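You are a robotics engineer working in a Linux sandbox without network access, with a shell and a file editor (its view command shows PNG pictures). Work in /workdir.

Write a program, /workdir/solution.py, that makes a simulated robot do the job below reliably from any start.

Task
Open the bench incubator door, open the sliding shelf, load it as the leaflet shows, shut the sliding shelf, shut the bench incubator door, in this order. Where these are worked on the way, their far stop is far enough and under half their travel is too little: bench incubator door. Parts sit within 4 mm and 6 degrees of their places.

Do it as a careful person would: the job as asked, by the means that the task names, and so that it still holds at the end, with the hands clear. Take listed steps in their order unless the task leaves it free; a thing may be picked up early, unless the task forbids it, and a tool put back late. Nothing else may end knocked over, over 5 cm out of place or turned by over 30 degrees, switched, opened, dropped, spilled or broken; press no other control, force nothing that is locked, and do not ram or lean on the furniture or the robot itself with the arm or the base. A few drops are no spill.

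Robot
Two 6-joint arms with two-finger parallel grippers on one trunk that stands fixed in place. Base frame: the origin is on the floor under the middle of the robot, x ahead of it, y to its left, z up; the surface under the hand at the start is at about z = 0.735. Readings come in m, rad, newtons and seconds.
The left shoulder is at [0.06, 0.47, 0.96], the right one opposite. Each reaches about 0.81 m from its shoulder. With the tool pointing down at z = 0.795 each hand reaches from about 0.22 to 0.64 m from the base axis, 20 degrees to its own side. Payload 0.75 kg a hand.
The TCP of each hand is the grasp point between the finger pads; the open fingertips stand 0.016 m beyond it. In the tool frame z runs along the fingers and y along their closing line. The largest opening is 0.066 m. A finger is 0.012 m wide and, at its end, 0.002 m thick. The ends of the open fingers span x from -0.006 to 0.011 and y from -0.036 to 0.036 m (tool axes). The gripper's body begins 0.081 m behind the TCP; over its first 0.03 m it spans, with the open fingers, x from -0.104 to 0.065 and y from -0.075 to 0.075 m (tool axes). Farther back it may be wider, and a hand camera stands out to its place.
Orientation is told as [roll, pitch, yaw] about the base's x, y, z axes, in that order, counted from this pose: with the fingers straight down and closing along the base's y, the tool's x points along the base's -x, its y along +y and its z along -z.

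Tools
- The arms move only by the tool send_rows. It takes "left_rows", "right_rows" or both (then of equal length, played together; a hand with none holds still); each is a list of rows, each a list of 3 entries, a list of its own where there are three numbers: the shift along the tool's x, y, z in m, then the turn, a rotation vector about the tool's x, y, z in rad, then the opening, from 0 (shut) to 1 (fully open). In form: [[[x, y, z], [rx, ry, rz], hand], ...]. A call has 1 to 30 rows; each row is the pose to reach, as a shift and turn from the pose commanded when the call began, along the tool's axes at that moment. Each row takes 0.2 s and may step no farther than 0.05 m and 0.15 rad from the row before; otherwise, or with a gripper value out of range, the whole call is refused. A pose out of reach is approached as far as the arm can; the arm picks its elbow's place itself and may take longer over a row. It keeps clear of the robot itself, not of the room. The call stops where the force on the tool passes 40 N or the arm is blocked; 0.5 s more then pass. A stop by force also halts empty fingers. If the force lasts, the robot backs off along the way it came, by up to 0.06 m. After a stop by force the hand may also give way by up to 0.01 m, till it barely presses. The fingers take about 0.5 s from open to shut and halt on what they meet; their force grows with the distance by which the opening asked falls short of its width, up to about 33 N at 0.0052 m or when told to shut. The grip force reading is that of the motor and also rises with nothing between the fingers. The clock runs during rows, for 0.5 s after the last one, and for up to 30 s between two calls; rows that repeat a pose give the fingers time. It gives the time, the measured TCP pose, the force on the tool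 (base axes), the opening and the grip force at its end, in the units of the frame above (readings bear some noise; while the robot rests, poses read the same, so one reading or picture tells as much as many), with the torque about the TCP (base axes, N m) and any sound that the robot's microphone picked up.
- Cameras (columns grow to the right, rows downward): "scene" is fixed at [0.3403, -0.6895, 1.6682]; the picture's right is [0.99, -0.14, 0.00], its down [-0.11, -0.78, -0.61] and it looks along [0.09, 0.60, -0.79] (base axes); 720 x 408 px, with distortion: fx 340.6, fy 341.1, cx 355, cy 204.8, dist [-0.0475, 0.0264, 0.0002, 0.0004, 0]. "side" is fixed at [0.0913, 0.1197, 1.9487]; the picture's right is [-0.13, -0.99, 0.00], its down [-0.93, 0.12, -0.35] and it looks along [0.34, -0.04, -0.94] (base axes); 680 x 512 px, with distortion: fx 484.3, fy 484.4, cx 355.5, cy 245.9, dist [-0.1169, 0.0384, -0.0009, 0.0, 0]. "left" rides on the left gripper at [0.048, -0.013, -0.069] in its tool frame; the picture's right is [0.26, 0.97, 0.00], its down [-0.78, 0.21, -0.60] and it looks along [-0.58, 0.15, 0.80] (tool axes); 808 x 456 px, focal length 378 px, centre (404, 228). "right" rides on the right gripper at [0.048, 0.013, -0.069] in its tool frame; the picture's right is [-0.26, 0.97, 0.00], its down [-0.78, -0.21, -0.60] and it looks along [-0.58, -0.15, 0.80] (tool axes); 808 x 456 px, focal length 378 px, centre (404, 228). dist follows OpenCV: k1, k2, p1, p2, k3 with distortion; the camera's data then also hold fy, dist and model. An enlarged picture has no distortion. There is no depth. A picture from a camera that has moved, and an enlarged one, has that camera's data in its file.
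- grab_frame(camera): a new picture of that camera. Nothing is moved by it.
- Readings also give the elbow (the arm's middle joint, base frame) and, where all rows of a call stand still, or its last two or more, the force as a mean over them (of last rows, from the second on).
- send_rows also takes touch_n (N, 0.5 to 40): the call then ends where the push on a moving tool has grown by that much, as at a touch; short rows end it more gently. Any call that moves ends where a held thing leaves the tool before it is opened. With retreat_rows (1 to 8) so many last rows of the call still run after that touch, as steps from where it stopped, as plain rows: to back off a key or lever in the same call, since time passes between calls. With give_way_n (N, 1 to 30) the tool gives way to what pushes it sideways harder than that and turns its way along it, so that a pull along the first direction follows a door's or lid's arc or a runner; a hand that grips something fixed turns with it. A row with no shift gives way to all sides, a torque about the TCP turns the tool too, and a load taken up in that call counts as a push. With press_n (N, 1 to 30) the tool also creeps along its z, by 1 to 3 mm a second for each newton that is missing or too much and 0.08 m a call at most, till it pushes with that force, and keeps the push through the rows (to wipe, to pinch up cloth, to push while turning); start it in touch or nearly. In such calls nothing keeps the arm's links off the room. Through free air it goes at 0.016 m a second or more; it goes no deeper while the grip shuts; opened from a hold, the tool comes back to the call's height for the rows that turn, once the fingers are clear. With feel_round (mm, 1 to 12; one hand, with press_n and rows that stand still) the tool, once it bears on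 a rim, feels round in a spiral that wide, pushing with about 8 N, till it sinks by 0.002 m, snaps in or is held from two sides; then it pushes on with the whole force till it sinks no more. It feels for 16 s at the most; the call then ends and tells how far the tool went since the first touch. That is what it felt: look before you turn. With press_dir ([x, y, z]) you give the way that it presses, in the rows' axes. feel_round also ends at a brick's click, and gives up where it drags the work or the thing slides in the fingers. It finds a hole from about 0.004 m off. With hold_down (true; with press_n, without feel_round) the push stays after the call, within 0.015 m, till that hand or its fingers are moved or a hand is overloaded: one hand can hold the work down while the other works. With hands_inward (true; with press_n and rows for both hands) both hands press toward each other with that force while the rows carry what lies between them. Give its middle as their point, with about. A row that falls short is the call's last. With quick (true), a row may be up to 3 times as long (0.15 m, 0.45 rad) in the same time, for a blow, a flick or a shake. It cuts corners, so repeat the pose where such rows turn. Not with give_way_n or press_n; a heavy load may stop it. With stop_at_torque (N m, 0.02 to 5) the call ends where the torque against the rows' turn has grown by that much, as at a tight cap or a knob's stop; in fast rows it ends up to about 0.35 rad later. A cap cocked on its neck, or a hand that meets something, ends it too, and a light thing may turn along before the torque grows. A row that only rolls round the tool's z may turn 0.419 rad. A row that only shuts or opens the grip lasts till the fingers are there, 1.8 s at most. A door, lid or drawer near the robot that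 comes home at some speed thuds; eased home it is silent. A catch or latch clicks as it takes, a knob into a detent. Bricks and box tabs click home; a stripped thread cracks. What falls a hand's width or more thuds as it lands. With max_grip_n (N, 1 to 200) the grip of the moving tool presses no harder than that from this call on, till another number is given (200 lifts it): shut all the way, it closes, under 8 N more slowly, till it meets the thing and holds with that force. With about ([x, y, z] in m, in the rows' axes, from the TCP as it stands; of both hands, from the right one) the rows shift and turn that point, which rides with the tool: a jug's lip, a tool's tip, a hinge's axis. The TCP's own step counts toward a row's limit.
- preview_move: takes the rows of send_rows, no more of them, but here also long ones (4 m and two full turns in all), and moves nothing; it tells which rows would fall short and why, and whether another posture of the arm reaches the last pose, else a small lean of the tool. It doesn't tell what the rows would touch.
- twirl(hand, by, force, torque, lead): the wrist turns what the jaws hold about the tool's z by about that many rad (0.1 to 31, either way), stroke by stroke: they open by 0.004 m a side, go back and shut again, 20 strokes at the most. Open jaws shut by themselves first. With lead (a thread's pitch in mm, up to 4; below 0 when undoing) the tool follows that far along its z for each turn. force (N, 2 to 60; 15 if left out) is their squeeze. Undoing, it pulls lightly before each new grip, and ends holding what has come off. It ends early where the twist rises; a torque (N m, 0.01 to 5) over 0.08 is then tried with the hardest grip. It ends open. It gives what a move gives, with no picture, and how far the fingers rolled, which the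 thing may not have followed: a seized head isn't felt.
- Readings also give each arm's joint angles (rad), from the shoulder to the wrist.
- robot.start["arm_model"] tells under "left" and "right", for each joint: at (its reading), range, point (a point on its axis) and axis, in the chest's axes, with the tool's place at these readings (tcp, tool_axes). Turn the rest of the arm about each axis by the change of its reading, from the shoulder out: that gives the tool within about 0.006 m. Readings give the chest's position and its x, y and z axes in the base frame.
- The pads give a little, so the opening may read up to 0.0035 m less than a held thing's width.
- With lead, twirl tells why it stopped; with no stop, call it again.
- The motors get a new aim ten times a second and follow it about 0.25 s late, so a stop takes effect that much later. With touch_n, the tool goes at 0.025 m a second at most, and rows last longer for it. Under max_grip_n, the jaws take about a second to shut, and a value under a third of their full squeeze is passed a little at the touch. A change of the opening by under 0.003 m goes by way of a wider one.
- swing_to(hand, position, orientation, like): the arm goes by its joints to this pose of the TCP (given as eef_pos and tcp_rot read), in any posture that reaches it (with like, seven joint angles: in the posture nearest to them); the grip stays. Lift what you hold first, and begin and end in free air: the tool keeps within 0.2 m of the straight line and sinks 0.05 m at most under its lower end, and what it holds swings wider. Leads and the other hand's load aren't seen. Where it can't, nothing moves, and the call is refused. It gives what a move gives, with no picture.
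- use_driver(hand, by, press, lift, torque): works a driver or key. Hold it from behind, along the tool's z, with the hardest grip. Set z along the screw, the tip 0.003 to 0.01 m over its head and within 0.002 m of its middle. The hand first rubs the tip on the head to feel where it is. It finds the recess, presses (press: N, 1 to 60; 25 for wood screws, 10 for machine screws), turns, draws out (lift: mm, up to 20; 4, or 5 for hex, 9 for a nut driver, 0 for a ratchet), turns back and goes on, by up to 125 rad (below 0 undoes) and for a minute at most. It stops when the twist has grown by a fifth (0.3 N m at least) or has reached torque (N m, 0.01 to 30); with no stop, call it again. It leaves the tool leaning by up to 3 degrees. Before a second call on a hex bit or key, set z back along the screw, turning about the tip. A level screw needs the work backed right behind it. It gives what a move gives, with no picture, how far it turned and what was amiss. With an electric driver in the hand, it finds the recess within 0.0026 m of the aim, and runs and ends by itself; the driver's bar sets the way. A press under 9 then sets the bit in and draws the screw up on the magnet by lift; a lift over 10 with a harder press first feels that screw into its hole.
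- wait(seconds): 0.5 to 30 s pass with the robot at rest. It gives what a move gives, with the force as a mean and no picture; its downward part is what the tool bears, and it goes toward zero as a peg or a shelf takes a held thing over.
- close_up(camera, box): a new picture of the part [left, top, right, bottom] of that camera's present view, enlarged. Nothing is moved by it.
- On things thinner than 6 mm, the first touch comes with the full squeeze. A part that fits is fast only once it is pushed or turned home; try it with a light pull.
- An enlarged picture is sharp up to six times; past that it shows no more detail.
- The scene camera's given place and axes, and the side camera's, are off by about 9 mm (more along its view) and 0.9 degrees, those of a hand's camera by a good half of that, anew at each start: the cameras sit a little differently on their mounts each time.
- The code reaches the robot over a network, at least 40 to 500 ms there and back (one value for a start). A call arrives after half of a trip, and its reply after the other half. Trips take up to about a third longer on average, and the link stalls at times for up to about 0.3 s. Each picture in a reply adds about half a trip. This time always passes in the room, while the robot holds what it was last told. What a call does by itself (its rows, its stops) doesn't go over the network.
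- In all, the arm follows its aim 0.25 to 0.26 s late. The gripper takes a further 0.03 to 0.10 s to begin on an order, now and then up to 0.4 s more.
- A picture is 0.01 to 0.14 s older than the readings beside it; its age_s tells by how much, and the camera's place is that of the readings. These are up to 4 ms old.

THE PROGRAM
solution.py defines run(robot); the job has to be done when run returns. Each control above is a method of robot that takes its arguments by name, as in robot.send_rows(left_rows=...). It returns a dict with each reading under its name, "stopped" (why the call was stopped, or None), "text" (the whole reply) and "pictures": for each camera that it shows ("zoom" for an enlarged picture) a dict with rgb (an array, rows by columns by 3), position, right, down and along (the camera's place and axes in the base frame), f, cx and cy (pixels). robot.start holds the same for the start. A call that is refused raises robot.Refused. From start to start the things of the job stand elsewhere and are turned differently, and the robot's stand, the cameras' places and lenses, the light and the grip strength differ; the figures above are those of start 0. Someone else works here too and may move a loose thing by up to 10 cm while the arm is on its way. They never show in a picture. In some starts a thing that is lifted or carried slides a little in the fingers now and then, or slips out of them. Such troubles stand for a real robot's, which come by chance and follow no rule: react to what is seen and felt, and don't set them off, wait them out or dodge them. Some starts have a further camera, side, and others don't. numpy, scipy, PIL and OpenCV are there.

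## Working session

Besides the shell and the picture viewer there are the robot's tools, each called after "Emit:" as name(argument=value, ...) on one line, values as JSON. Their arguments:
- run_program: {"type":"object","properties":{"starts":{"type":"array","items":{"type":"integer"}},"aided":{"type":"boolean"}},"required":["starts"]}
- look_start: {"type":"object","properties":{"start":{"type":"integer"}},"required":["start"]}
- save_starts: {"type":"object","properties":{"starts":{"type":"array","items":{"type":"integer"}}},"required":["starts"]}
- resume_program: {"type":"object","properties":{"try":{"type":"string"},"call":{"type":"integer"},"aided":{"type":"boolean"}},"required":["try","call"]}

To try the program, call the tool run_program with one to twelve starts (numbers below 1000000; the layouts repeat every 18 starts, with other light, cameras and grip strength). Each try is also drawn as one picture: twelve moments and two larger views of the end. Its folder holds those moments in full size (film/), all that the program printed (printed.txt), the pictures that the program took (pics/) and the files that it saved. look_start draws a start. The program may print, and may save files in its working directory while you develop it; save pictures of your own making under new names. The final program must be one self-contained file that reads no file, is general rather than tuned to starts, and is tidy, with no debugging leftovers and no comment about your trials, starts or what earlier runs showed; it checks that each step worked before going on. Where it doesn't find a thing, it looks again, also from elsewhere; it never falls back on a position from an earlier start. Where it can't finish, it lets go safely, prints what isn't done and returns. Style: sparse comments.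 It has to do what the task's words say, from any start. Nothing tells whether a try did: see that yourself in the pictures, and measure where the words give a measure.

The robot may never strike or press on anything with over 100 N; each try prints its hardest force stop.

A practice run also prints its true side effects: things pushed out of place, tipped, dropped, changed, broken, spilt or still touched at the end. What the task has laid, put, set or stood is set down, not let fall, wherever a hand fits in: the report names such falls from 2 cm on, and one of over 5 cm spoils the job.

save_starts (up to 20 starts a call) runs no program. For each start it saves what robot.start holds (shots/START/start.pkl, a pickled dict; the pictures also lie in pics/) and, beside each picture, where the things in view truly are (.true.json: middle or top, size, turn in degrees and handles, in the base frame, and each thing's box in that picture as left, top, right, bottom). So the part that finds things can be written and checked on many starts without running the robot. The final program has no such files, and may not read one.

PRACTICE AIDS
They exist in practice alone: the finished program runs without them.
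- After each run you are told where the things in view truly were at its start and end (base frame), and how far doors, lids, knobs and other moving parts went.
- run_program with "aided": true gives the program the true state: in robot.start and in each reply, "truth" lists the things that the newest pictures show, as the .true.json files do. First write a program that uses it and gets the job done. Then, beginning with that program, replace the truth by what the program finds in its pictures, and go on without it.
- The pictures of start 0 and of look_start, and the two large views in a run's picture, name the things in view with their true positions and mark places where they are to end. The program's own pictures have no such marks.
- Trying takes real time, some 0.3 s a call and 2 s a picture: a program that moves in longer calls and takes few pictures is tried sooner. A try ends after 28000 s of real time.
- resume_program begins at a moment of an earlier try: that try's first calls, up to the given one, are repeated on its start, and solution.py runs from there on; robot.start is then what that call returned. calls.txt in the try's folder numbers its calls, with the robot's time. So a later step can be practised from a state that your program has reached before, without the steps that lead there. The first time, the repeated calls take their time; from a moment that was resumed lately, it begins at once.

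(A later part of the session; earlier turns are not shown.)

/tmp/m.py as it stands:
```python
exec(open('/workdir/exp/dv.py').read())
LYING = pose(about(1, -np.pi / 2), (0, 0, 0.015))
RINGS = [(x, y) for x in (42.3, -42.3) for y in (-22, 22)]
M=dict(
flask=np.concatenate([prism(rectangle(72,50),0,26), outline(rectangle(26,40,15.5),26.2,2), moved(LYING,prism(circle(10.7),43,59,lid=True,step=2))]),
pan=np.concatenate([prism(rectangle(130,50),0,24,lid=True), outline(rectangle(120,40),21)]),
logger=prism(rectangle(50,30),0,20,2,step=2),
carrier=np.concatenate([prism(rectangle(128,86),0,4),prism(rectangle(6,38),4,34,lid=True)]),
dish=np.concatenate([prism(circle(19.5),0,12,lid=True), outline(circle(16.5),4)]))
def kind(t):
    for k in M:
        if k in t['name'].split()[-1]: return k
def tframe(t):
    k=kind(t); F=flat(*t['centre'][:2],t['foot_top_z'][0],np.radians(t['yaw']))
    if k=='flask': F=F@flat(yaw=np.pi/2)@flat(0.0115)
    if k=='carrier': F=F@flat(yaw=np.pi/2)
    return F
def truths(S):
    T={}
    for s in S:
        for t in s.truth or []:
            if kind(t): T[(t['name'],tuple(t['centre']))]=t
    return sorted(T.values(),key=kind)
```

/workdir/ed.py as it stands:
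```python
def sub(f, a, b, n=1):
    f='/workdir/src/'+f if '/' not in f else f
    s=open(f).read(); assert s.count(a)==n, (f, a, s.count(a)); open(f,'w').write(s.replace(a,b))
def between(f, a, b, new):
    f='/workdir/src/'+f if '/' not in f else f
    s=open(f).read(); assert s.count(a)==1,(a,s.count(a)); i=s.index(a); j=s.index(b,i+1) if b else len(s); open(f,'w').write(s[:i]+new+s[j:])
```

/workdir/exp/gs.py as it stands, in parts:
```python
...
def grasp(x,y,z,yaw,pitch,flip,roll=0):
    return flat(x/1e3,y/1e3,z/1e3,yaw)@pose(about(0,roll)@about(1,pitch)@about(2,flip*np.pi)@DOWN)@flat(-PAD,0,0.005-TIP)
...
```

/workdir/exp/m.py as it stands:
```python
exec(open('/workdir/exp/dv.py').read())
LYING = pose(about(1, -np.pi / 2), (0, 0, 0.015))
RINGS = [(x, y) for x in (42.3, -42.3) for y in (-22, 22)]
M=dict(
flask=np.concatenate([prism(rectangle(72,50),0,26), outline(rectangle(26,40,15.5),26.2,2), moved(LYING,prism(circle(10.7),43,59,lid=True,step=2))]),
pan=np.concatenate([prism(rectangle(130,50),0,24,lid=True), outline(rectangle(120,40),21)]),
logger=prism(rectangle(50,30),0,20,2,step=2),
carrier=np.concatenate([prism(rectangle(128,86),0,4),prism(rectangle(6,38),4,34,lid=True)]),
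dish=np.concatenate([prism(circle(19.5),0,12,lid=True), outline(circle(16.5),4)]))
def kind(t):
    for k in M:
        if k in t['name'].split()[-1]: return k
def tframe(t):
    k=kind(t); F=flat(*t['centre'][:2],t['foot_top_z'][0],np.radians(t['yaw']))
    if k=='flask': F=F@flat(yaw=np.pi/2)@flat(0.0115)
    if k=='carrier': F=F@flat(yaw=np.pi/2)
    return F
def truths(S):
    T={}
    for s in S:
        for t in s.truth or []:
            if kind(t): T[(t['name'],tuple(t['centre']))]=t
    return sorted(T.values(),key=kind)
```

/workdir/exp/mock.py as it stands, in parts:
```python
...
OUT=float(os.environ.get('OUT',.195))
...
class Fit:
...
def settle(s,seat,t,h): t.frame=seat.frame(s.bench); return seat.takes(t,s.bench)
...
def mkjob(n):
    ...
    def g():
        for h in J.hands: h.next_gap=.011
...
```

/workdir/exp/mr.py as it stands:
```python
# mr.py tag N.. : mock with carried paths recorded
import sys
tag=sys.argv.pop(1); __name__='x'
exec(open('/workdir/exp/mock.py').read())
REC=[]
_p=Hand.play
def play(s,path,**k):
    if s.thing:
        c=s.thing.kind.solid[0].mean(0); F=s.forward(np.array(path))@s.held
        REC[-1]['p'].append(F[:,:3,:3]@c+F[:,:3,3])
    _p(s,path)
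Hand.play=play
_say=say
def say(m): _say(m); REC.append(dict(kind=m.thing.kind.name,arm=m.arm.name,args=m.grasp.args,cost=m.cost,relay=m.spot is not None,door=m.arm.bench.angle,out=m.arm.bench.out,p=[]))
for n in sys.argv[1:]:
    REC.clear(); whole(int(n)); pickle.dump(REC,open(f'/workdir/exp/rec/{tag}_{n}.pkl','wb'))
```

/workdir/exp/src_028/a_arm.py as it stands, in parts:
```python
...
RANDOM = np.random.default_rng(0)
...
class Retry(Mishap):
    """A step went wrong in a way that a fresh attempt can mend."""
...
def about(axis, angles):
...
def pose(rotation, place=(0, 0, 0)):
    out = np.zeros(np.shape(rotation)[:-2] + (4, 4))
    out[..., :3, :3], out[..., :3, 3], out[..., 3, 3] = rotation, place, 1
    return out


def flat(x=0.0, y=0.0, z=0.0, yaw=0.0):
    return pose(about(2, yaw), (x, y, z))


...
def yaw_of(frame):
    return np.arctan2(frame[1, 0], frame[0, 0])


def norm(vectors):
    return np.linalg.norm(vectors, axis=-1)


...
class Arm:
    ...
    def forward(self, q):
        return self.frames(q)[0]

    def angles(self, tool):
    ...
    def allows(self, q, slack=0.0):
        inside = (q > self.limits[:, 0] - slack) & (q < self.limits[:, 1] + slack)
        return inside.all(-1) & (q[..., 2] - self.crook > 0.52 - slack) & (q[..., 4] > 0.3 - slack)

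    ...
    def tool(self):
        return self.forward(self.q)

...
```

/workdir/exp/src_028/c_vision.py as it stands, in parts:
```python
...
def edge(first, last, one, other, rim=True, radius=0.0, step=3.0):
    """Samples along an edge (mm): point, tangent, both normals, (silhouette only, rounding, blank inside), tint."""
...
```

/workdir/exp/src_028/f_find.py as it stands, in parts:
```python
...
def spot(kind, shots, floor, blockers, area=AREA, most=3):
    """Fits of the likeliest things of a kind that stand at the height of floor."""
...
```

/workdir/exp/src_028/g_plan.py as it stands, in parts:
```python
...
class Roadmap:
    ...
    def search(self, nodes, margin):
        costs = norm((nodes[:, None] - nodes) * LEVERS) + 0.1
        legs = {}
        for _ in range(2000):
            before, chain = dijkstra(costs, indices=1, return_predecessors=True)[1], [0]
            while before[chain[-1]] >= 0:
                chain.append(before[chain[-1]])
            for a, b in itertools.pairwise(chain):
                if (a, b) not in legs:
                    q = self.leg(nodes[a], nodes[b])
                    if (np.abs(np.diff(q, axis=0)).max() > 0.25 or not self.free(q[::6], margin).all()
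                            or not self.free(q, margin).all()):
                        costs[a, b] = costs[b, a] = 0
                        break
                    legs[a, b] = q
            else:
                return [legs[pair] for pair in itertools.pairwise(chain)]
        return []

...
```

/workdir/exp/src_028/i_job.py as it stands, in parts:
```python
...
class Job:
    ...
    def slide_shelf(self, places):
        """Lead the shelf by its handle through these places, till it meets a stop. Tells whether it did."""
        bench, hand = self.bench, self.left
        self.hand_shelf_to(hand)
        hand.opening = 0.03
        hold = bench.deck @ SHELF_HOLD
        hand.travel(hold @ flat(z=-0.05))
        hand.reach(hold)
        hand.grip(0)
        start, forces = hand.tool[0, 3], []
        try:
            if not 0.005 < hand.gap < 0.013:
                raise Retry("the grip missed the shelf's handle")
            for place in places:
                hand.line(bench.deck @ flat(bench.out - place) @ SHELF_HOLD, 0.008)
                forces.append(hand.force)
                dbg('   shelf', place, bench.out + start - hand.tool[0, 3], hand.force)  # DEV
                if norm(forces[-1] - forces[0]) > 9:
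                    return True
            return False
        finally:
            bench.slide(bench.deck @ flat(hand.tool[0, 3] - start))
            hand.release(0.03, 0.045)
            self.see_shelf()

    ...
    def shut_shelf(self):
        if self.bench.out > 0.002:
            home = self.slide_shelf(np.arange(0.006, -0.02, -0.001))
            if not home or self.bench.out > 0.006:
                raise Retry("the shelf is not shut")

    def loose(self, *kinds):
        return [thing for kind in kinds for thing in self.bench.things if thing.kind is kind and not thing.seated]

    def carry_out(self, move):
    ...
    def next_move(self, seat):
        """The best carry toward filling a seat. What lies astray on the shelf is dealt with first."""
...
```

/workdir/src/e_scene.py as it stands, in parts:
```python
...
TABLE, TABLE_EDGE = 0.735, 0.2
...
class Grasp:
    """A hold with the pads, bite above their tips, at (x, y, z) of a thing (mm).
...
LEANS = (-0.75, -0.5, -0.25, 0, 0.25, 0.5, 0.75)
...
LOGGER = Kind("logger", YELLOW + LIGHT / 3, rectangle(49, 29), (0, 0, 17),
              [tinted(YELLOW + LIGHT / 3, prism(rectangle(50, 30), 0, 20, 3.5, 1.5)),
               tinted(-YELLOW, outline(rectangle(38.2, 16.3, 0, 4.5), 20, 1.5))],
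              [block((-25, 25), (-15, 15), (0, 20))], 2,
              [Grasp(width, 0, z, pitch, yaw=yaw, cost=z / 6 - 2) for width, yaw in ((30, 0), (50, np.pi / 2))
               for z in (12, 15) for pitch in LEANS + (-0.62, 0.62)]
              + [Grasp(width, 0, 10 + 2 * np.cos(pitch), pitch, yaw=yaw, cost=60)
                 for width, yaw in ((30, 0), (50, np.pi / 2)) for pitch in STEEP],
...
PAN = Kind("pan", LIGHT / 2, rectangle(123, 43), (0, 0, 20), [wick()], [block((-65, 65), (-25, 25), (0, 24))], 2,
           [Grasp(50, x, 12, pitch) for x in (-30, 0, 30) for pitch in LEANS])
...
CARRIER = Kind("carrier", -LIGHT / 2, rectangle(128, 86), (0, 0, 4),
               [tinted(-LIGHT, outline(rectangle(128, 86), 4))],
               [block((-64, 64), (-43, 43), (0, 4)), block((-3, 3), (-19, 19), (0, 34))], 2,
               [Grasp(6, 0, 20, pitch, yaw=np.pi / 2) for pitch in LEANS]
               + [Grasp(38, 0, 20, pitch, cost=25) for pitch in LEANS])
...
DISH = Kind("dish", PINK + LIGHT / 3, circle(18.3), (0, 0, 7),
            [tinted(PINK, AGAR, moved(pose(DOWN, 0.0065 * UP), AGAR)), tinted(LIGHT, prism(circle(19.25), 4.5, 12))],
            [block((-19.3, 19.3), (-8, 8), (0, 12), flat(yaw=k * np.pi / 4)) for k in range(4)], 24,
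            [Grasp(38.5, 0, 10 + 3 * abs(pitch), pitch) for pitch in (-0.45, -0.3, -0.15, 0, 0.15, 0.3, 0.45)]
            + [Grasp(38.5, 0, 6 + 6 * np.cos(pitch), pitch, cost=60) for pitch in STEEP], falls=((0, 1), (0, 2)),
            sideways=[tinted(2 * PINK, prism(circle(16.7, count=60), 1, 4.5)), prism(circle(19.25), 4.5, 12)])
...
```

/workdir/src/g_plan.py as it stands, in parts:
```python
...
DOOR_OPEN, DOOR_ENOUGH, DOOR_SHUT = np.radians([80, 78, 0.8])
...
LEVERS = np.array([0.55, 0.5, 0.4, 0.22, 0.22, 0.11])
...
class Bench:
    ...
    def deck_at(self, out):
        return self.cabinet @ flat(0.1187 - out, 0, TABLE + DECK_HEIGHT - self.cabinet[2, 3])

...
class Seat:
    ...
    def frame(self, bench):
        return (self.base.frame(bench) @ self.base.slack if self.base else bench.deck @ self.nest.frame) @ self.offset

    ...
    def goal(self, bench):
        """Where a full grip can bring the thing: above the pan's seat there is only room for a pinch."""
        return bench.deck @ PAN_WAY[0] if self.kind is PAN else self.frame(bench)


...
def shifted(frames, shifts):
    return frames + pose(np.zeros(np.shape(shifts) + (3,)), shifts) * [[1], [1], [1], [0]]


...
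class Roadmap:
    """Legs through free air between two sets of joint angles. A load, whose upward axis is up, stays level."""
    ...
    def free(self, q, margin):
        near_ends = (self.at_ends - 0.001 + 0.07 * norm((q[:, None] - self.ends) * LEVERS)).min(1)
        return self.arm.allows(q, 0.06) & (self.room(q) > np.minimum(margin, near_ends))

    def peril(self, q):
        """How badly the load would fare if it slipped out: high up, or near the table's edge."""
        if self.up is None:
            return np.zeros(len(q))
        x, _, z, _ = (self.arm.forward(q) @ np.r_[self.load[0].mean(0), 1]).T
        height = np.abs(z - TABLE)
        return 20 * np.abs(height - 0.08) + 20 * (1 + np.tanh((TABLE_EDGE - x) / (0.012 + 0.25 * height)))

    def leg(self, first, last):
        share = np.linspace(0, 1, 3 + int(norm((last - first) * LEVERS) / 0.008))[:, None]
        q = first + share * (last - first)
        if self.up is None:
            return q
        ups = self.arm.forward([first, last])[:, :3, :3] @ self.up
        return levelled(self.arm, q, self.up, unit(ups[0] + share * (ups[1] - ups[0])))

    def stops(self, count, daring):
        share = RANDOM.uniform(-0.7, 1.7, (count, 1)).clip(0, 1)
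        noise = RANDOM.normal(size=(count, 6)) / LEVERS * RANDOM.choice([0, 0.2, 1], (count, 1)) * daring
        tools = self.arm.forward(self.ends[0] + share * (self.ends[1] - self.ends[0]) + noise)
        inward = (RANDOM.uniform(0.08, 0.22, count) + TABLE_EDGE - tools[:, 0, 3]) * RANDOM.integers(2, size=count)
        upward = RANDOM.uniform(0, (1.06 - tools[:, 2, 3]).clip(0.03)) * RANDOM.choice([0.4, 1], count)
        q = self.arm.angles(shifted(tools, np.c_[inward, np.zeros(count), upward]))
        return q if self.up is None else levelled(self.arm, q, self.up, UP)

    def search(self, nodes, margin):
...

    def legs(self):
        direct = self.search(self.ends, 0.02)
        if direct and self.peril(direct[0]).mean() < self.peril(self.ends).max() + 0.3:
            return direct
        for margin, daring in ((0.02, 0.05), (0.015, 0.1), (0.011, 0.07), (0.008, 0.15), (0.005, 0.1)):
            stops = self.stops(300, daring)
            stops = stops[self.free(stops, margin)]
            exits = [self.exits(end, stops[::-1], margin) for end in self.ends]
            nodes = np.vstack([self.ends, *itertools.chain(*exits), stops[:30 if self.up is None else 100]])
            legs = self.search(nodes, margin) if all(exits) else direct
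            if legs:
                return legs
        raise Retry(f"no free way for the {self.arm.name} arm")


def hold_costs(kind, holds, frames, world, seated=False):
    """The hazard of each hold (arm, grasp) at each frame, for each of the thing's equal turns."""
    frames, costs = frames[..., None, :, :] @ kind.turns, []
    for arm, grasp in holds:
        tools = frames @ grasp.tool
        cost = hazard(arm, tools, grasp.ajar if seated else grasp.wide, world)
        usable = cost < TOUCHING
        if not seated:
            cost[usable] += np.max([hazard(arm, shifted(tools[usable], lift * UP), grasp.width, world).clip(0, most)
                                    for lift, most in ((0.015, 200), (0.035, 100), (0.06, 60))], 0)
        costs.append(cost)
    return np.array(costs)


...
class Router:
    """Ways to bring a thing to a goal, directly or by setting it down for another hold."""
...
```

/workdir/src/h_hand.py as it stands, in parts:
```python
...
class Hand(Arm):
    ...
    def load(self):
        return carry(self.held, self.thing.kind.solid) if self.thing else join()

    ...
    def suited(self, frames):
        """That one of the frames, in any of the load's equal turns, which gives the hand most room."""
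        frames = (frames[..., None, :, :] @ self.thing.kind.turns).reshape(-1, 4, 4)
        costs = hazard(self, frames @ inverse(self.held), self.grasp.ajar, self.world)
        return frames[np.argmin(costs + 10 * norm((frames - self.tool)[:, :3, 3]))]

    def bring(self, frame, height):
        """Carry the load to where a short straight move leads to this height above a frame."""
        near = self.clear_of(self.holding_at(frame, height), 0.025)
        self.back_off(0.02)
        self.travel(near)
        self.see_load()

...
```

```bash
cd /workdir && for s in 108 109 110 111 117 118 119 120 121 122 123; do echo -n "$s: "; tail -68 runs/028_start$s/calls.txt | awk '{printf "%s%.1f ", ($4=="grab_frame"?"G":($4=="swing_to"?"S":"")), $2-t; t=$2}' | cut -d' ' -f2-42; done; sleep 30; cat /tmp/bash_jobs.1000/0c9c1ccd8a6f/stdout
```

```text
108: 3.5 G0.4 3.1 3.0 G0.3 3.7 G0.4 4.0 2.1 G0.4 4.4 3.1 G0.4 4.0 G0.4 3.0 G0.4 3.4 G0.4 6.3 2.9 2.5 1.3 1.4 7.0 1.7 1.3 1.3 1.4 1.3 1.3 1.3 1.4 1.1 1.3 2.5 3.3 4.5 5.1 2.4 1.3
109: 5.2 G0.4 4.7 1.9 G0.4 3.8 G0.3 3.2 G0.4 4.2 G0.3 4.8 2.6 2.5 1.2 1.2 1.4 1.2 6.9 1.6 1.2 1.3 1.3 1.2 1.2 1.2 1.2 1.3 1.2 1.2 1.2 1.2 2.4 2.9 5.1 5.1 2.3 1.2 4.8 1.1 1.2
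110: 1.3 2.4 3.8 1.3 G0.4 5.0 G0.4 3.8 2.3 G0.4 4.2 2.7 G0.4 3.0 G0.4 4.4 G0.4 3.7 G0.4 4.4 G0.4 3.7 G0.4 6.8 G0.4 6.1 3.9 2.3 1.4 1.3 6.9 1.3 1.3 1.1 1.4 2.5 2.8 5.4 4.9 2.6 1.3
111: 3.1 1.3 G0.1 2.9 5.5 G0.1 4.1 3.5 G0.2 4.3 G0.2 4.4 G0.1 4.9 G0.2 4.0 G0.2 5.9 1.9 2.3 1.1 6.8 1.3 1.1 1.0 1.1 1.1 1.0 1.1 1.1 1.1 1.1 1.0 0.9 1.5 2.3 3.2 4.9 4.9 2.0 1.1
117: 2.2 G0.2 3.3 G0.2 3.1 G0.2 3.5 G0.2 3.3 1.8 G0.2 2.0 3.8 G0.2 1.8 3.3 3.0 2.3 1.1 6.6 1.3 1.0 1.1 1.0 1.1 1.0 1.1 1.0 1.1 1.1 0.9 1.9 2.3 2.2 5.0 4.9 2.0 1.1 4.9 0.8 1.1
118: 7.0 2.7 G0.5 2.7 7.0 1.5 G0.4 3.1 G0.4 4.3 G0.4 3.7 G0.3 3.4 G0.4 4.1 G0.4 4.5 G0.4 5.4 1.4 2.5 1.3 1.3 6.9 1.6 1.3 1.3 1.3 1.3 1.4 1.0 1.4 2.6 2.6 5.3 5.2 2.2 1.4 5.4 1.1
119: 2.5 G0.1 3.8 G0.1 4.9 G0.0 4.3 G0.0 6.0 G0.1 3.8 G0.1 6.0 3.2 2.2 0.9 1.0 1.0 1.0 6.6 1.3 1.0 1.0 1.0 0.9 1.0 1.0 1.0 0.9 1.0 1.0 0.8 1.4 2.1 2.2 5.2 4.8 2.0 1.0 4.6 0.7
120: 4.0 G0.2 3.4 G0.2 2.7 3.1 G0.3 5.7 1.5 G0.2 3.9 3.7 G0.3 2.8 2.0 G0.2 3.3 2.1 G0.3 3.4 3.2 2.1 1.1 6.8 1.3 1.1 1.2 1.1 1.1 1.2 1.2 1.1 1.2 1.1 0.9 1.1 2.3 3.0 5.3 4.8 2.3
121: G0.2 1.1 1.9 1.8 2.3 1.2 G0.2 4.3 G0.2 4.6 G0.2 4.0 G0.3 3.5 G0.2 3.7 G0.2 5.1 G0.2 3.1 G0.2 7.3 3.3 2.4 1.1 6.8 1.3 1.2 1.1 1.1 1.2 1.1 1.1 1.0 1.1 2.4 2.4 4.3 3.0 4.9 2.2
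122: 2.7 G0.4 2.9 G0.3 3.0 G0.5 2.8 G0.4 3.9 4.6 4.9 1.1 G0.4 4.7 G0.4 4.1 G0.4 4.7 2.2 2.3 1.3 6.9 1.6 1.3 1.4 1.5 1.3 1.3 1.3 1.4 1.3 1.1 1.3 2.5 3.1 5.6 4.9 2.5 1.3 6.7 1.2
123: 1.6 G0.1 1.9 4.8 G0.1 3.9 G0.0 4.3 G0.1 4.4 G0.1 3.3 G0.1 2.4 G0.1 2.6 4.0 2.0 1.0 6.6 1.2 1.0 0.9 1.0 1.0 1.0 1.0 1.0 1.0 0.9 1.0 1.0 1.0 0.8 1.0 2.2 3.0 5.6 4.6 2.2 1.0
```

```bash
cd /workdir && cat /tmp/bash_jobs.1000/0c9c1ccd8a6f/stdout | cut -c1-120; python3 - <<'E'
from ed import *
sub('i_job.py',"        start, forces = hand.tool[0, 3], []\n","        start, forces, lags = hand.tool[0, 3], [], []\n")
sub('i_job.py',"""                forces.append(hand.force)
""","""                forces.append(hand.force)
                lags.append(hand.tool[0, 3] + place)
""")
sub('i_job.py',"if norm(forces[-1] - forces[0]) > 9:","if norm(forces[-1] - forces[0]) > 8.5 and abs(lags[-1] - lags[0]) > 0.002:")
between('i_job.py',"""        if self.bench.out > 0.002:
""","""    def loose(""","""        for enough in (0.0025, 0.005):
            if self.slide_shelf(np.arange(0.006, -0.02, -0.001)) and self.bench.out < enough:
                return
        raise Retry("the shelf is not shut")

""")
E
```

```text
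0 ok {'rows': 6021, 'pics': 158, 'moves': 21, 'worst': np.float64(95.64715397541373), 'margin': 0.015} 126
2 ok {'rows': 6220, 'pics': 168, 'moves': 22, 'worst': np.float64(138.06040002397046), 'margin': 0.011} 162
4 ok {'rows': 6203, 'pics': 166, 'moves': 23, 'worst': np.float64(95.62962254704567), 'margin': 0.008} 182
8 ok {'rows': 6171, 'pics': 162, 'moves': 22, 'worst': np.float64(80.44158241023024), 'margin': 0.005} 204
1 ok {'rows': 6164, 'pics': 158, 'moves': 21, 'worst': np.float64(95.7105295401355), 'margin': 0.015} 156
3 ok {'rows': 6328, 'pics': 170, 'moves': 24, 'worst': np.float64(192.92672929514126), 'margin': 0.008} 163
12 ok {'rows': 6131, 'pics': 164, 'moves': 21, 'worst': np.float64(138.45243024874088), 'margin': 0.008} 185
13 no free way for the right arm {'rows': 1224, 'pics': 20, 'moves': 4, 'worst': np.float64(56.49287619304119), 'margin'
blue flask left seat open n/run 2.6 floor 0.00 hmean 153 hmax 213 xmin 369 len 642
blue flask left relay open n/run 0.8 floor 0.00 hmean 61 hmax 79 xmin 358 len 172
carrier left seat open n/run 0.9 floor 0.00 hmean 104 hmax 147 xmin 293 len 549
carrier left relay shut n/run 0.6 floor 0.00 hmean 65 hmax 93 xmin 310 len 793
carrier right relay open n/run 0.4 floor 0.00 hmean 145 hmax 244 xmin 255 len 806
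dish left seat open n/run 3.2 floor 0.00 hmean 111 hmax 159 xmin 293 len 446
dish left relay shut n/run 1.0 floor 0.00 hmean 67 hmax 90 xmin 300 len 748
dish right seat open n/run 0.2 floor 0.00 hmean 166 hmax 234 xmin 360 len 708
dish right relay shut n/run 0.2 floor 0.00 hmean 25 hmax 41 xmin 272 len 148
dish right relay open n/run 2.5 floor 0.00 hmean 140 hmax 260 xmin 275 len 789
logger left seat open n/run 0.9 floor 0.01 hmean 125 hmax 177 xmin 257 len 697
logger right relay open n/run 0.9 floor 0.00 hmean 146 hmax 253 xmin 272 len 808
orange flask left seat open n/run 2.6 floor 0.00 hmean 136 hmax 183 xmin 352 len 475
pan left seat open n/run 0.9 floor 0.00 hmean 108 hmax 109 xmin 422 len 247
pan left relay shut n/run 0.4 floor 0.00 hmean 74 hmax 97 xmin 314 len 667
pan left relay open n/run 0.9 floor 0.00 hmean 118 hmax 163 xmin 309 len 479
pan right relay shut n/run 0.1 floor 0.00 hmean 53 hmax 79 xmin 339 len 289
pan right relay open n/run 0.6 floor 0.00 hmean 136 hmax 219 xmin 339 len 617
per run: carries 19.75 floor 0.035607942518681754 height 2.3700974813007276
```

View /workdir/v/a.png

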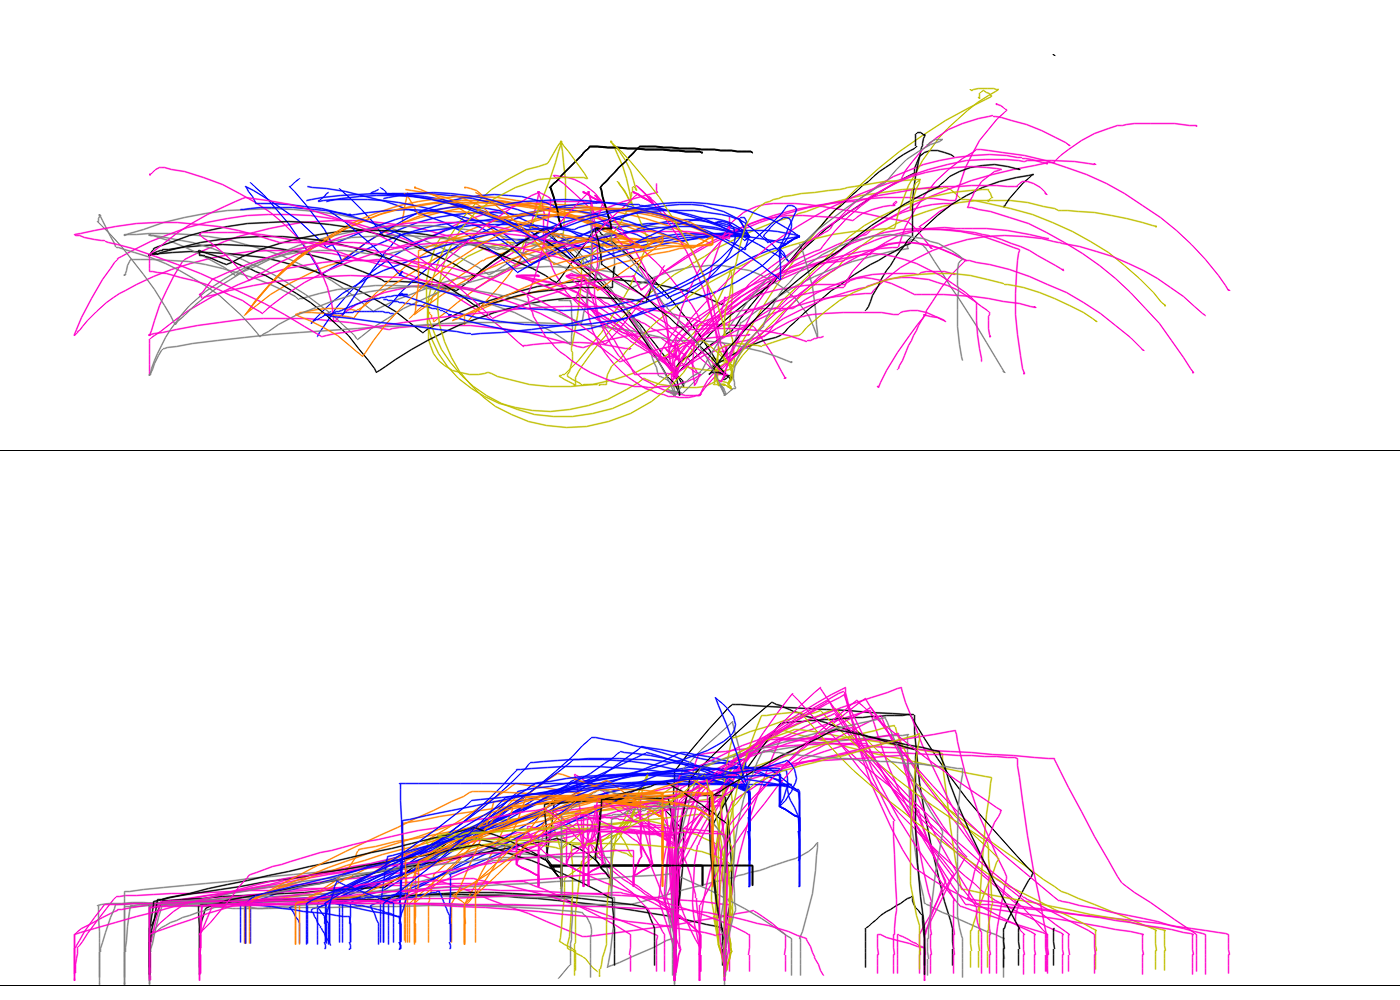

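```bash
cd /workdir && python3 - <<'E'
from ed import *
old=open('exp/src_028/g_plan.py').read()
part=old[old.index("    def stops(self"):old.index("def hold_costs")]
between('g_plan.py',"    def stops(self","def hold_costs",part)
sub('g_plan.py','''    def stops(self''','''    def passable(self, leg, margin):
        return (np.abs(np.diff(leg, axis=0)).max() < 0.25 and self.free(leg[::6], margin).all()
                and self.free(leg, margin).all())

    def stops(self''')
sub('g_plan.py','''                    if (np.abs(np.diff(q, axis=0)).max() > 0.25 or not self.free(q[::6], margin).all()
                            or not self.free(q, margin).all()):
''','''                    if not self.passable(q, margin):
''')
between('g_plan.py',"    def peril(self","    def leg(self","")
between('g_plan.py',"    def legs(self):","\n\ndef hold_costs",'''    def peril(self, leg):
        """How badly the load would fare if it slipped out on a leg: high up, or near the table's edge."""
        x, _, z, _ = (self.arm.forward(leg) @ np.r_[self.load[0].mean(0), 1]).T
        height = np.abs(z - TABLE)
        perils = 1.05 + np.abs(height - 0.08) + np.tanh((TABLE_EDGE - x) / (0.012 + 0.3 * height))
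        return perils.mean() * (norm((leg[-1] - leg[0]) * LEVERS) + 0.07)

    def safer(self, legs, margin):
        """Add, move and drop corners at random, wherever that lessens the peril."""
        perils = [self.peril(leg) for leg in legs]
        for _ in range(350):
            first = RANDOM.integers(len(legs))
            part = slice(first, first + RANDOM.integers(1, 4))
            q = np.concatenate(legs[part])
            shift = RANDOM.normal(size=3) * RANDOM.choice([0.02, 0.06])
            corner = self.arm.angles(shifted(self.arm.forward(RANDOM.choice(q)), shift))
            if self.arm.allows(corner):
                others = [self.leg(q[0], corner), self.leg(corner, q[-1])]
                lesser = [self.peril(leg) for leg in others]
                if sum(lesser) < 0.98 * sum(perils[part]) and all(self.passable(leg, margin) for leg in others):
                    legs[part], perils[part] = others, lesser
        return legs

    def legs(self):
        legs = self.search(self.ends, 0.02)
        for margin, daring in ((0.02, 0.05), (0.015, 0.1), (0.011, 0.07), (0.008, 0.15), (0.005, 0.1)):
            if legs:
                break
            stops = self.stops(200, daring)
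            stops = stops[self.free(stops, margin)]
            exits = [self.exits(end, stops[30:], margin) for end in self.ends]
            if all(exits):
                legs = self.search(np.vstack([self.ends, *exits, stops[:30]]), margin)
        if not legs:
            raise Retry(f"no free way for the {self.arm.name} arm")
        return legs if self.up is None else self.safer(legs, 0.02)
''')
E
export OMP_NUM_THREADS=1; (python3 exp/mr.py d 0 2 4 8 > /tmp/a1 2>&1 &  python3 exp/mr.py d 1 3 12 13 > /tmp/a2 2>&1; wait); cat /tmp/a1 /tmp/a2; python3 exp/mv.py d
```

```text
0 ok {'rows': 5887, 'pics': 158, 'moves': 21, 'worst': np.float64(95.64715397541373), 'margin': 0.015} 95
2 ok {'rows': 6084, 'pics': 168, 'moves': 22, 'worst': np.float64(138.06040002397046), 'margin': 0.015} 106
4 ok {'rows': 6059, 'pics': 166, 'moves': 23, 'worst': np.float64(95.62962254704567), 'margin': 0.015} 90
8 ok {'rows': 5958, 'pics': 162, 'moves': 22, 'worst': np.float64(80.44158241023048), 'margin': 0.011} 78
1 ok {'rows': 5928, 'pics': 158, 'moves': 21, 'worst': np.float64(95.71052954013552), 'margin': 0.015} 103
3 ok {'rows': 6341, 'pics': 170, 'moves': 24, 'worst': np.float64(192.92672929514126), 'margin': 0.015} 119
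12 ok {'rows': 5989, 'pics': 164, 'moves': 21, 'worst': np.float64(138.45243024874088), 'margin': 0.02} 100
13 ok {'rows': 6070, 'pics': 166, 'moves': 23, 'worst': np.float64(213.49885647672644), 'margin': 0.015} 79
blue flask left seat open n/run 3.0 floor 0.00 hmean 178 hmax 250 xmin 375 len 686
blue flask left relay open n/run 0.9 floor 0.00 hmean 60 hmax 77 xmin 355 len 176
carrier left seat open n/run 1.0 floor 0.01 hmean 109 hmax 153 xmin 307 len 568
carrier left relay shut n/run 0.6 floor 0.00 hmean 133 hmax 199 xmin 315 len 1020
carrier right relay open n/run 0.4 floor 0.01 hmean 158 hmax 259 xmin 248 len 834
dish left seat open n/run 3.8 floor 0.01 hmean 117 hmax 174 xmin 298 len 467
dish left relay shut n/run 1.0 floor 0.00 hmean 118 hmax 191 xmin 316 len 848
dish right seat open n/run 0.2 floor 0.00 hmean 186 hmax 267 xmin 361 len 791
dish right relay shut n/run 0.2 floor 0.00 hmean 25 hmax 41 xmin 272 len 148
dish right relay open n/run 2.8 floor 0.03 hmean 147 hmax 252 xmin 264 len 808
logger left seat open n/run 1.0 floor 0.17 hmean 127 hmax 166 xmin 197 len 754
logger right relay open n/run 1.1 floor 0.01 hmean 144 hmax 234 xmin 296 len 750
orange flask left seat open n/run 3.0 floor 0.00 hmean 136 hmax 182 xmin 357 len 469
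pan left seat open n/run 1.0 floor 0.00 hmean 108 hmax 109 xmin 422 len 247
pan left relay shut n/run 0.4 floor 0.00 hmean 156 hmax 242 xmin 347 len 905
pan left relay open n/run 1.0 floor 0.00 hmean 129 hmax 181 xmin 310 len 500
pan right relay shut n/run 0.1 floor 0.00 hmean 49 hmax 74 xmin 339 len 292
pan right relay open n/run 0.6 floor 0.01 hmean 172 hmax 264 xmin 253 len 843
per run: carries 22.125 floor 0.24999188317591325 height 2.9612217989081544
```

```bash
cd /workdir && python3 - <<'E'
from ed import *
sub('g_plan.py',"""        height = np.abs(z - TABLE)
        perils = 1.05 + np.abs(height - 0.08) + np.tanh((TABLE_EDGE - x) / (0.012 + 0.3 * height))
        return perils.mean() * (norm((leg[-1] - leg[0]) * LEVERS) + 0.07)
""","""        perils = 0.04 + np.abs(z - TABLE - 0.08) + 8 * (0.025 + 0.3 * (z - TABLE) + TABLE_EDGE - x).clip(0)
        return perils.mean() * (norm((leg[-1] - leg[0]) * LEVERS) + 0.025)
""")
sub('g_plan.py',"range(350)","range(700)")
sub('g_plan.py',"RANDOM.choice([0.02, 0.06])","RANDOM.choice([0.02, 0.05, 0.1])")
sub('g_plan.py',"0.98 * sum","0.99 * sum")
sub('g_plan.py',"def safer(self, legs, margin):","def safer(self, legs):")
sub('g_plan.py',"self.safer(legs, 0.02)","self.safer(legs)")
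sub('g_plan.py',"all(self.passable(leg, margin) for leg in others)","all(self.passable(leg, 0.02) for leg in others)")
E
export OMP_NUM_THREADS=1; (python3 exp/mr.py e 0 2 4 8 > /tmp/a1 2>&1 &  python3 exp/mr.py e 1 3 12 13 > /tmp/a2 2>&1; wait); cat /tmp/a1 /tmp/a2; python3 exp/mv.py e
```

```text
0 ok {'rows': 5892, 'pics': 158, 'moves': 21, 'worst': np.float64(95.64715397541352), 'margin': 0.015} 99
2 ok {'rows': 6173, 'pics': 168, 'moves': 22, 'worst': np.float64(138.06040002397046), 'margin': 0.02} 120
4 ok {'rows': 6170, 'pics': 166, 'moves': 23, 'worst': np.float64(95.62962254704567), 'margin': 0.015} 126
8 ok {'rows': 6251, 'pics': 162, 'moves': 22, 'worst': np.float64(80.44158241023024), 'margin': 0.011} 101
1 ok {'rows': 5988, 'pics': 158, 'moves': 21, 'worst': np.float64(95.71052954013555), 'margin': 0.011} 104
3 ok {'rows': 6353, 'pics': 170, 'moves': 24, 'worst': np.float64(192.92672929514126), 'margin': 0.008} 142
12 ok {'rows': 6095, 'pics': 164, 'moves': 21, 'worst': np.float64(138.45243024874088), 'margin': 0.015} 116
13 ok {'rows': 6196, 'pics': 166, 'moves': 23, 'worst': np.float64(213.49885647672644), 'margin': 0.02} 105
blue flask left seat open n/run 3.0 floor 0.01 hmean 155 hmax 225 xmin 357 len 654
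blue flask left relay open n/run 0.9 floor 0.00 hmean 60 hmax 76 xmin 347 len 175
carrier left seat open n/run 1.0 floor 0.00 hmean 102 hmax 143 xmin 321 len 532
carrier left relay shut n/run 0.6 floor 0.00 hmean 87 hmax 138 xmin 308 len 800
carrier right relay open n/run 0.4 floor 0.01 hmean 157 hmax 250 xmin 252 len 805
dish left seat open n/run 3.8 floor 0.01 hmean 114 hmax 165 xmin 297 len 456
dish left relay shut n/run 1.0 floor 0.00 hmean 98 hmax 156 xmin 311 len 817
dish right seat open n/run 0.2 floor 0.00 hmean 187 hmax 246 xmin 361 len 787
dish right relay shut n/run 0.2 floor 0.00 hmean 25 hmax 41 xmin 272 len 148
dish right relay open n/run 2.8 floor 0.02 hmean 143 hmax 253 xmin 266 len 794
logger left seat open n/run 1.0 floor 0.11 hmean 127 hmax 170 xmin 221 len 733
logger right relay open n/run 1.1 floor 0.01 hmean 145 hmax 233 xmin 297 len 761
orange flask left seat open n/run 3.0 floor 0.00 hmean 134 hmax 182 xmin 358 len 468
pan left seat open n/run 1.0 floor 0.00 hmean 108 hmax 109 xmin 422 len 247
pan left relay shut n/run 0.4 floor 0.00 hmean 76 hmax 104 xmin 309 len 676
pan left relay open n/run 1.0 floor 0.01 hmean 125 hmax 174 xmin 303 len 502
pan right relay shut n/run 0.1 floor 0.00 hmean 51 hmax 75 xmin 339 len 283
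pan right relay open n/run 0.6 floor 0.01 hmean 177 hmax 274 xmin 267 len 847
per run: carries 22.125 floor 0.16992951030866 height 2.7752078711140458
```

```bash
cd /workdir && cat > exp/t1.py <<'E'
__name__='x'
exec(open('/workdir/exp/mock.py').read())
J=mkjob(4); b=J.bench; b.angle=DOOR_OPEN; b.deck=b.deck_at(OUT); J.drawn=OUT
settle(J,J.seats[0],J.loose(PAN)[0],None)
b.things=[t for t in b.things if t.kind not in (DISH,CARRIER)]
t=J.loose(LOGGER)[0]; m=J.next_move(J.seats[1]); print(m.arm.name,m.grasp.args,m.cost,m.spot[:2,3],yaw_of(m.spot))
t.frame=m.spot; g=J.seats[1].goal(b); r=Router(J.hands,t,g,b,b)
H=hold_costs(LOGGER,r.holds,t.frame,r.now); T=hold_costs(LOGGER,r.holds,g,r.later,True)
for k,(a,gr) in enumerate(r.holds):
    if r.there[k]<500: print(a.name,gr.args,'here',H[k],a.angles(t.frame@LOGGER.turns@gr.tool)[:,5],'there',T[k],a.angles(g@LOGGER.turns@gr.tool)[:,5],r.own[k])
print(J.left.limits)
E
OMP_NUM_THREADS=1 python3 exp/t1.py
```

```text
right (50, 0, 15, 0.25, 0, 1.6, 0.0) 93.73157243661036 [ 0.27 -0.02] 0.0
left (50, 0, 12, -0.75, 0, 1.6, 0.0) here [5000.    42.1] [-2.76  2.19] there [5000.     35.76] [ 2.46 -1.62] 1.125
left (50, 0, 12, 0.75, 0, 1.6, 0.0) here [  40.83 5000.  ] [-0.9   0.38] there [  27.03 5000.  ] [ 1.49 -0.67] 1.125
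left (50, 0, 12, 0.62, 0, 1.6, 0.0) here [  46.61 5000.  ] [-1.51  0.37] there [  30.42 5000.  ] [ 1.8  -0.64] 0.7688
left (50, 0, 15, -0.75, 0, 1.6, 0.0) here [5000.     36.33] [-2.75  2.17] there [5000.     15.31] [ 2.46 -1.61] 1.625
left (50, 0, 15, 0.75, 0, 1.6, 0.0) here [  35.37 5000.  ] [-0.91  0.38] there [  11.29 5000.  ] [ 1.5  -0.67] 1.625
left (50, 0, 15, 0.62, 0, 1.6, 0.0) here [  40.86 5000.  ] [-1.53  0.37] there [  22.28 5000.  ] [ 1.8  -0.65] 1.2688000000000001
left (50, 0, 12, 0.65, 0, 1.6, 0.0) here [  47.99 5000.  ] [-1.35  0.37] there [  28.33 5000.  ] [ 1.73 -0.65] 60.845
left (50, 0, 11, 0.79, 0, 1.6, 0.0) here [  41.6 5000. ] [-0.76  0.39] there [  34.78 5000.  ] [ 1.38 -0.68] 61.2482
[[-2.88  2.88]
 [-1.65  1.05]
 [ 0.2   2.94]
 [-2.88  2.88]
 [-1.66  2.03]
 [-2.88  2.88]]
```

```bash
cd /workdir && python3 - <<'E'
from ed import *
sub('g_plan.py',"""            shift = RANDOM.normal(size=3) * RANDOM.choice([0.02, 0.05, 0.1])
            corner = self.arm.angles(shifted(self.arm.forward(RANDOM.choice(q)), shift))
""","""            tool = self.arm.forward(RANDOM.choice(q))
            *shift, yaw = RANDOM.normal(0, [1, 1, 1, 5]) * RANDOM.choice([0.02, 0.05, 0.1])
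            corner = self.arm.angles(pose(about(2, yaw) @ tool[:3, :3], tool[:3, 3] + shift))
""")
E
cat > exp/t2.py <<'E'
__name__='x'
exec(open('/workdir/exp/mock.py').read())
J=mkjob(4); b=J.bench; b.angle=DOOR_OPEN; b.deck=b.deck_at(OUT); J.drawn=OUT
settle(J,J.seats[0],J.loose(PAN)[0],None)
b.things=[t for t in b.things if t.kind not in (DISH,CARRIER)]
t=J.loose(LOGGER)[0]; t.frame=flat(.265,-.025,TABLE); m=J.next_move(J.seats[1]); J.carry_out(m)
_s=Roadmap.safer
def safer(s,legs):
    for k in range(6):
        t0=time.process_time(); L=_s(s,list(legs)) if k else legs; q=np.concatenate(L); F=s.arm.forward(q)
        print(len(L),round(sum(map(s.peril,L)),3),F[:,0,3].min().round(3),F[:,2,3].max().round(3),round(time.process_time()-t0,1))
        if k in(0,5):
            for l in L+[L[-1][::-1]]: print('   ',l[0],s.arm.forward(l[0])[:3,3],s.arm.forward(l[0])[:3,2])
    return legs
Roadmap.safer=safer
J.left.bring(J.left.suited(J.seats[1].frame(b)),.013)
E
OMP_NUM_THREADS=1 python3 exp/t2.py
```

```text
3 0.296 0.157 0.915 0.0
    [-1.04  0.59  1.86 -1.53  0.35 -1.21] [ 0.27 -0.02  0.8 ] [ 0.   -0.68 -0.73]
    [-1.04  0.41  1.84 -1.03  0.41 -1.74] [ 0.27 -0.02  0.88] [ 0.   -0.68 -0.73]
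    [-0.88  0.45  1.62  0.88  0.79  1.65] [0.48 0.13 0.92] [ 0.68  0.03 -0.73]
    [-0.83  0.51  1.65  0.95  0.67  1.63] [0.5  0.14 0.88] [ 0.68 -0.   -0.73]
3 0.296 0.157 0.915 1.0
3 0.281 0.156 0.884 1.1
4 0.252 0.187 0.915 1.1
3 0.279 0.171 0.915 0.9
4 0.247 0.181 0.894 1.3
    [-1.04  0.59  1.86 -1.53  0.35 -1.21] [ 0.27 -0.02  0.8 ] [ 0.   -0.68 -0.73]
    [-1.02  0.52  1.83 -1.26  0.38 -1.48] [ 0.28 -0.02  0.83] [ 0.   -0.68 -0.73]
    [-0.93  0.43  1.79 -0.98  0.84 -1.33] [0.24 0.02 0.88] [-0.33 -0.59 -0.73]
    [-0.87  0.45  1.69  0.95  0.7   1.61] [0.48 0.14 0.89] [ 0.68 -0.   -0.73]
    [-0.83  0.51  1.65  0.95  0.67  1.63] [0.5  0.14 0.88] [ 0.68 -0.   -0.73]
```

```bash
cd /workdir && python3 - <<'E'
from ed import *
sub('e_scene.py',"""              [Grasp(width, 0, z, pitch, yaw=yaw, cost=z / 6 - 2) for width, yaw in ((30, 0), (50, np.pi / 2))
               for z in (12, 15) for pitch in LEANS + (-0.62, 0.62)]
""","""              [Grasp(width, 0, z, pitch, yaw=yaw, cost=z / 6 - 2 + 15 * (pitch > 0.6))
               for width, yaw in ((30, 0), (50, np.pi / 2)) for z in (12, 15) for pitch in LEANS + (-0.62, 0.62)]
""")
E
OMP_NUM_THREADS=1 python3 exp/t2.py; grep -h "MOVE logger left" runs/02[346]*/dbg.txt | grep None | sed 's/  */ /g' | cut -d' ' -f5- | sort -k5,5 | awk '{print $1,$2,$4,$5,$9,$10,$11}' | tr '\n' ';'
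```

```text
30 (50, 15, -0.75, [276.7 147.2] None;32 (50, 15, -0.75, [266.8 124.8] None;34 (50, 15, -0.75, [266.9 102. ];34 (50, 15, -0.75, [317.5 -24.1] None;35 (50, 15, -0.75, [264.7 152.6] None;35 (50, 15, -0.75, [266.5 127.9] None;37 (50, 15, -0.75, [264.3 105.2] None;38 (50, 15, -0.75, [263.4 102.4] None;40 (50, 15, -0.75, [266.8 102.4] None;41 (50, 15, -0.75, [265.7 104. ];43 (50, 15, -0.75, [317.1 100.2] None;44 (50, 15, -0.75, [264.7 103.4] None;48 (50, 15, -0.75, [264.7 125.1] None;51 (50, 15, -0.75, [260.2 104.6] None;39 (50, 15, 0.62, [266.3 600.4] None;25 (50, 15, 0.75, [232.2 550.3] None;25 (50, 15, 0.75, [234. 575.3] None;25 (50, 15, 0.75, [316.8 551.6] None;25 (50, 15, 0.75, [395. 550.6] None;25 (50, 15, 0.75, [395. 550.8] None;25 (50, 15, 0.75, [456.6 549.8] None;26 (50, 15, 0.75, [232. 574.9] None;28 (50, 15, 0.75, [265.9 197.8] None;28 (50, 15, 0.75, [376.5 601.7] None;30 (50, 15, 0.75, [317.5 527. ];54 (50, 15, 0.75, [266.7 -24.7] None;56 (50, 15, 0.75, [267.1 -25.3] None;Traceback (most recent call last):
  File "/workdir/exp/t2.py", line 16, in <module>
    J.left.bring(J.left.suited(J.seats[1].frame(b)),.013)
                 ~~~~~~~~~~~~~^^^^^^^^^^^^^^^^^^^^^
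  File "/workdir/src/h_hand.py", line 139, in suited
    frames = (frames[..., None, :, :] @ self.thing.kind.turns).reshape(-1, 4, 4)
                                        ^^^^^^^^^^^^^^^
AttributeError: 'NoneType' object has no attribute 'kind'
```

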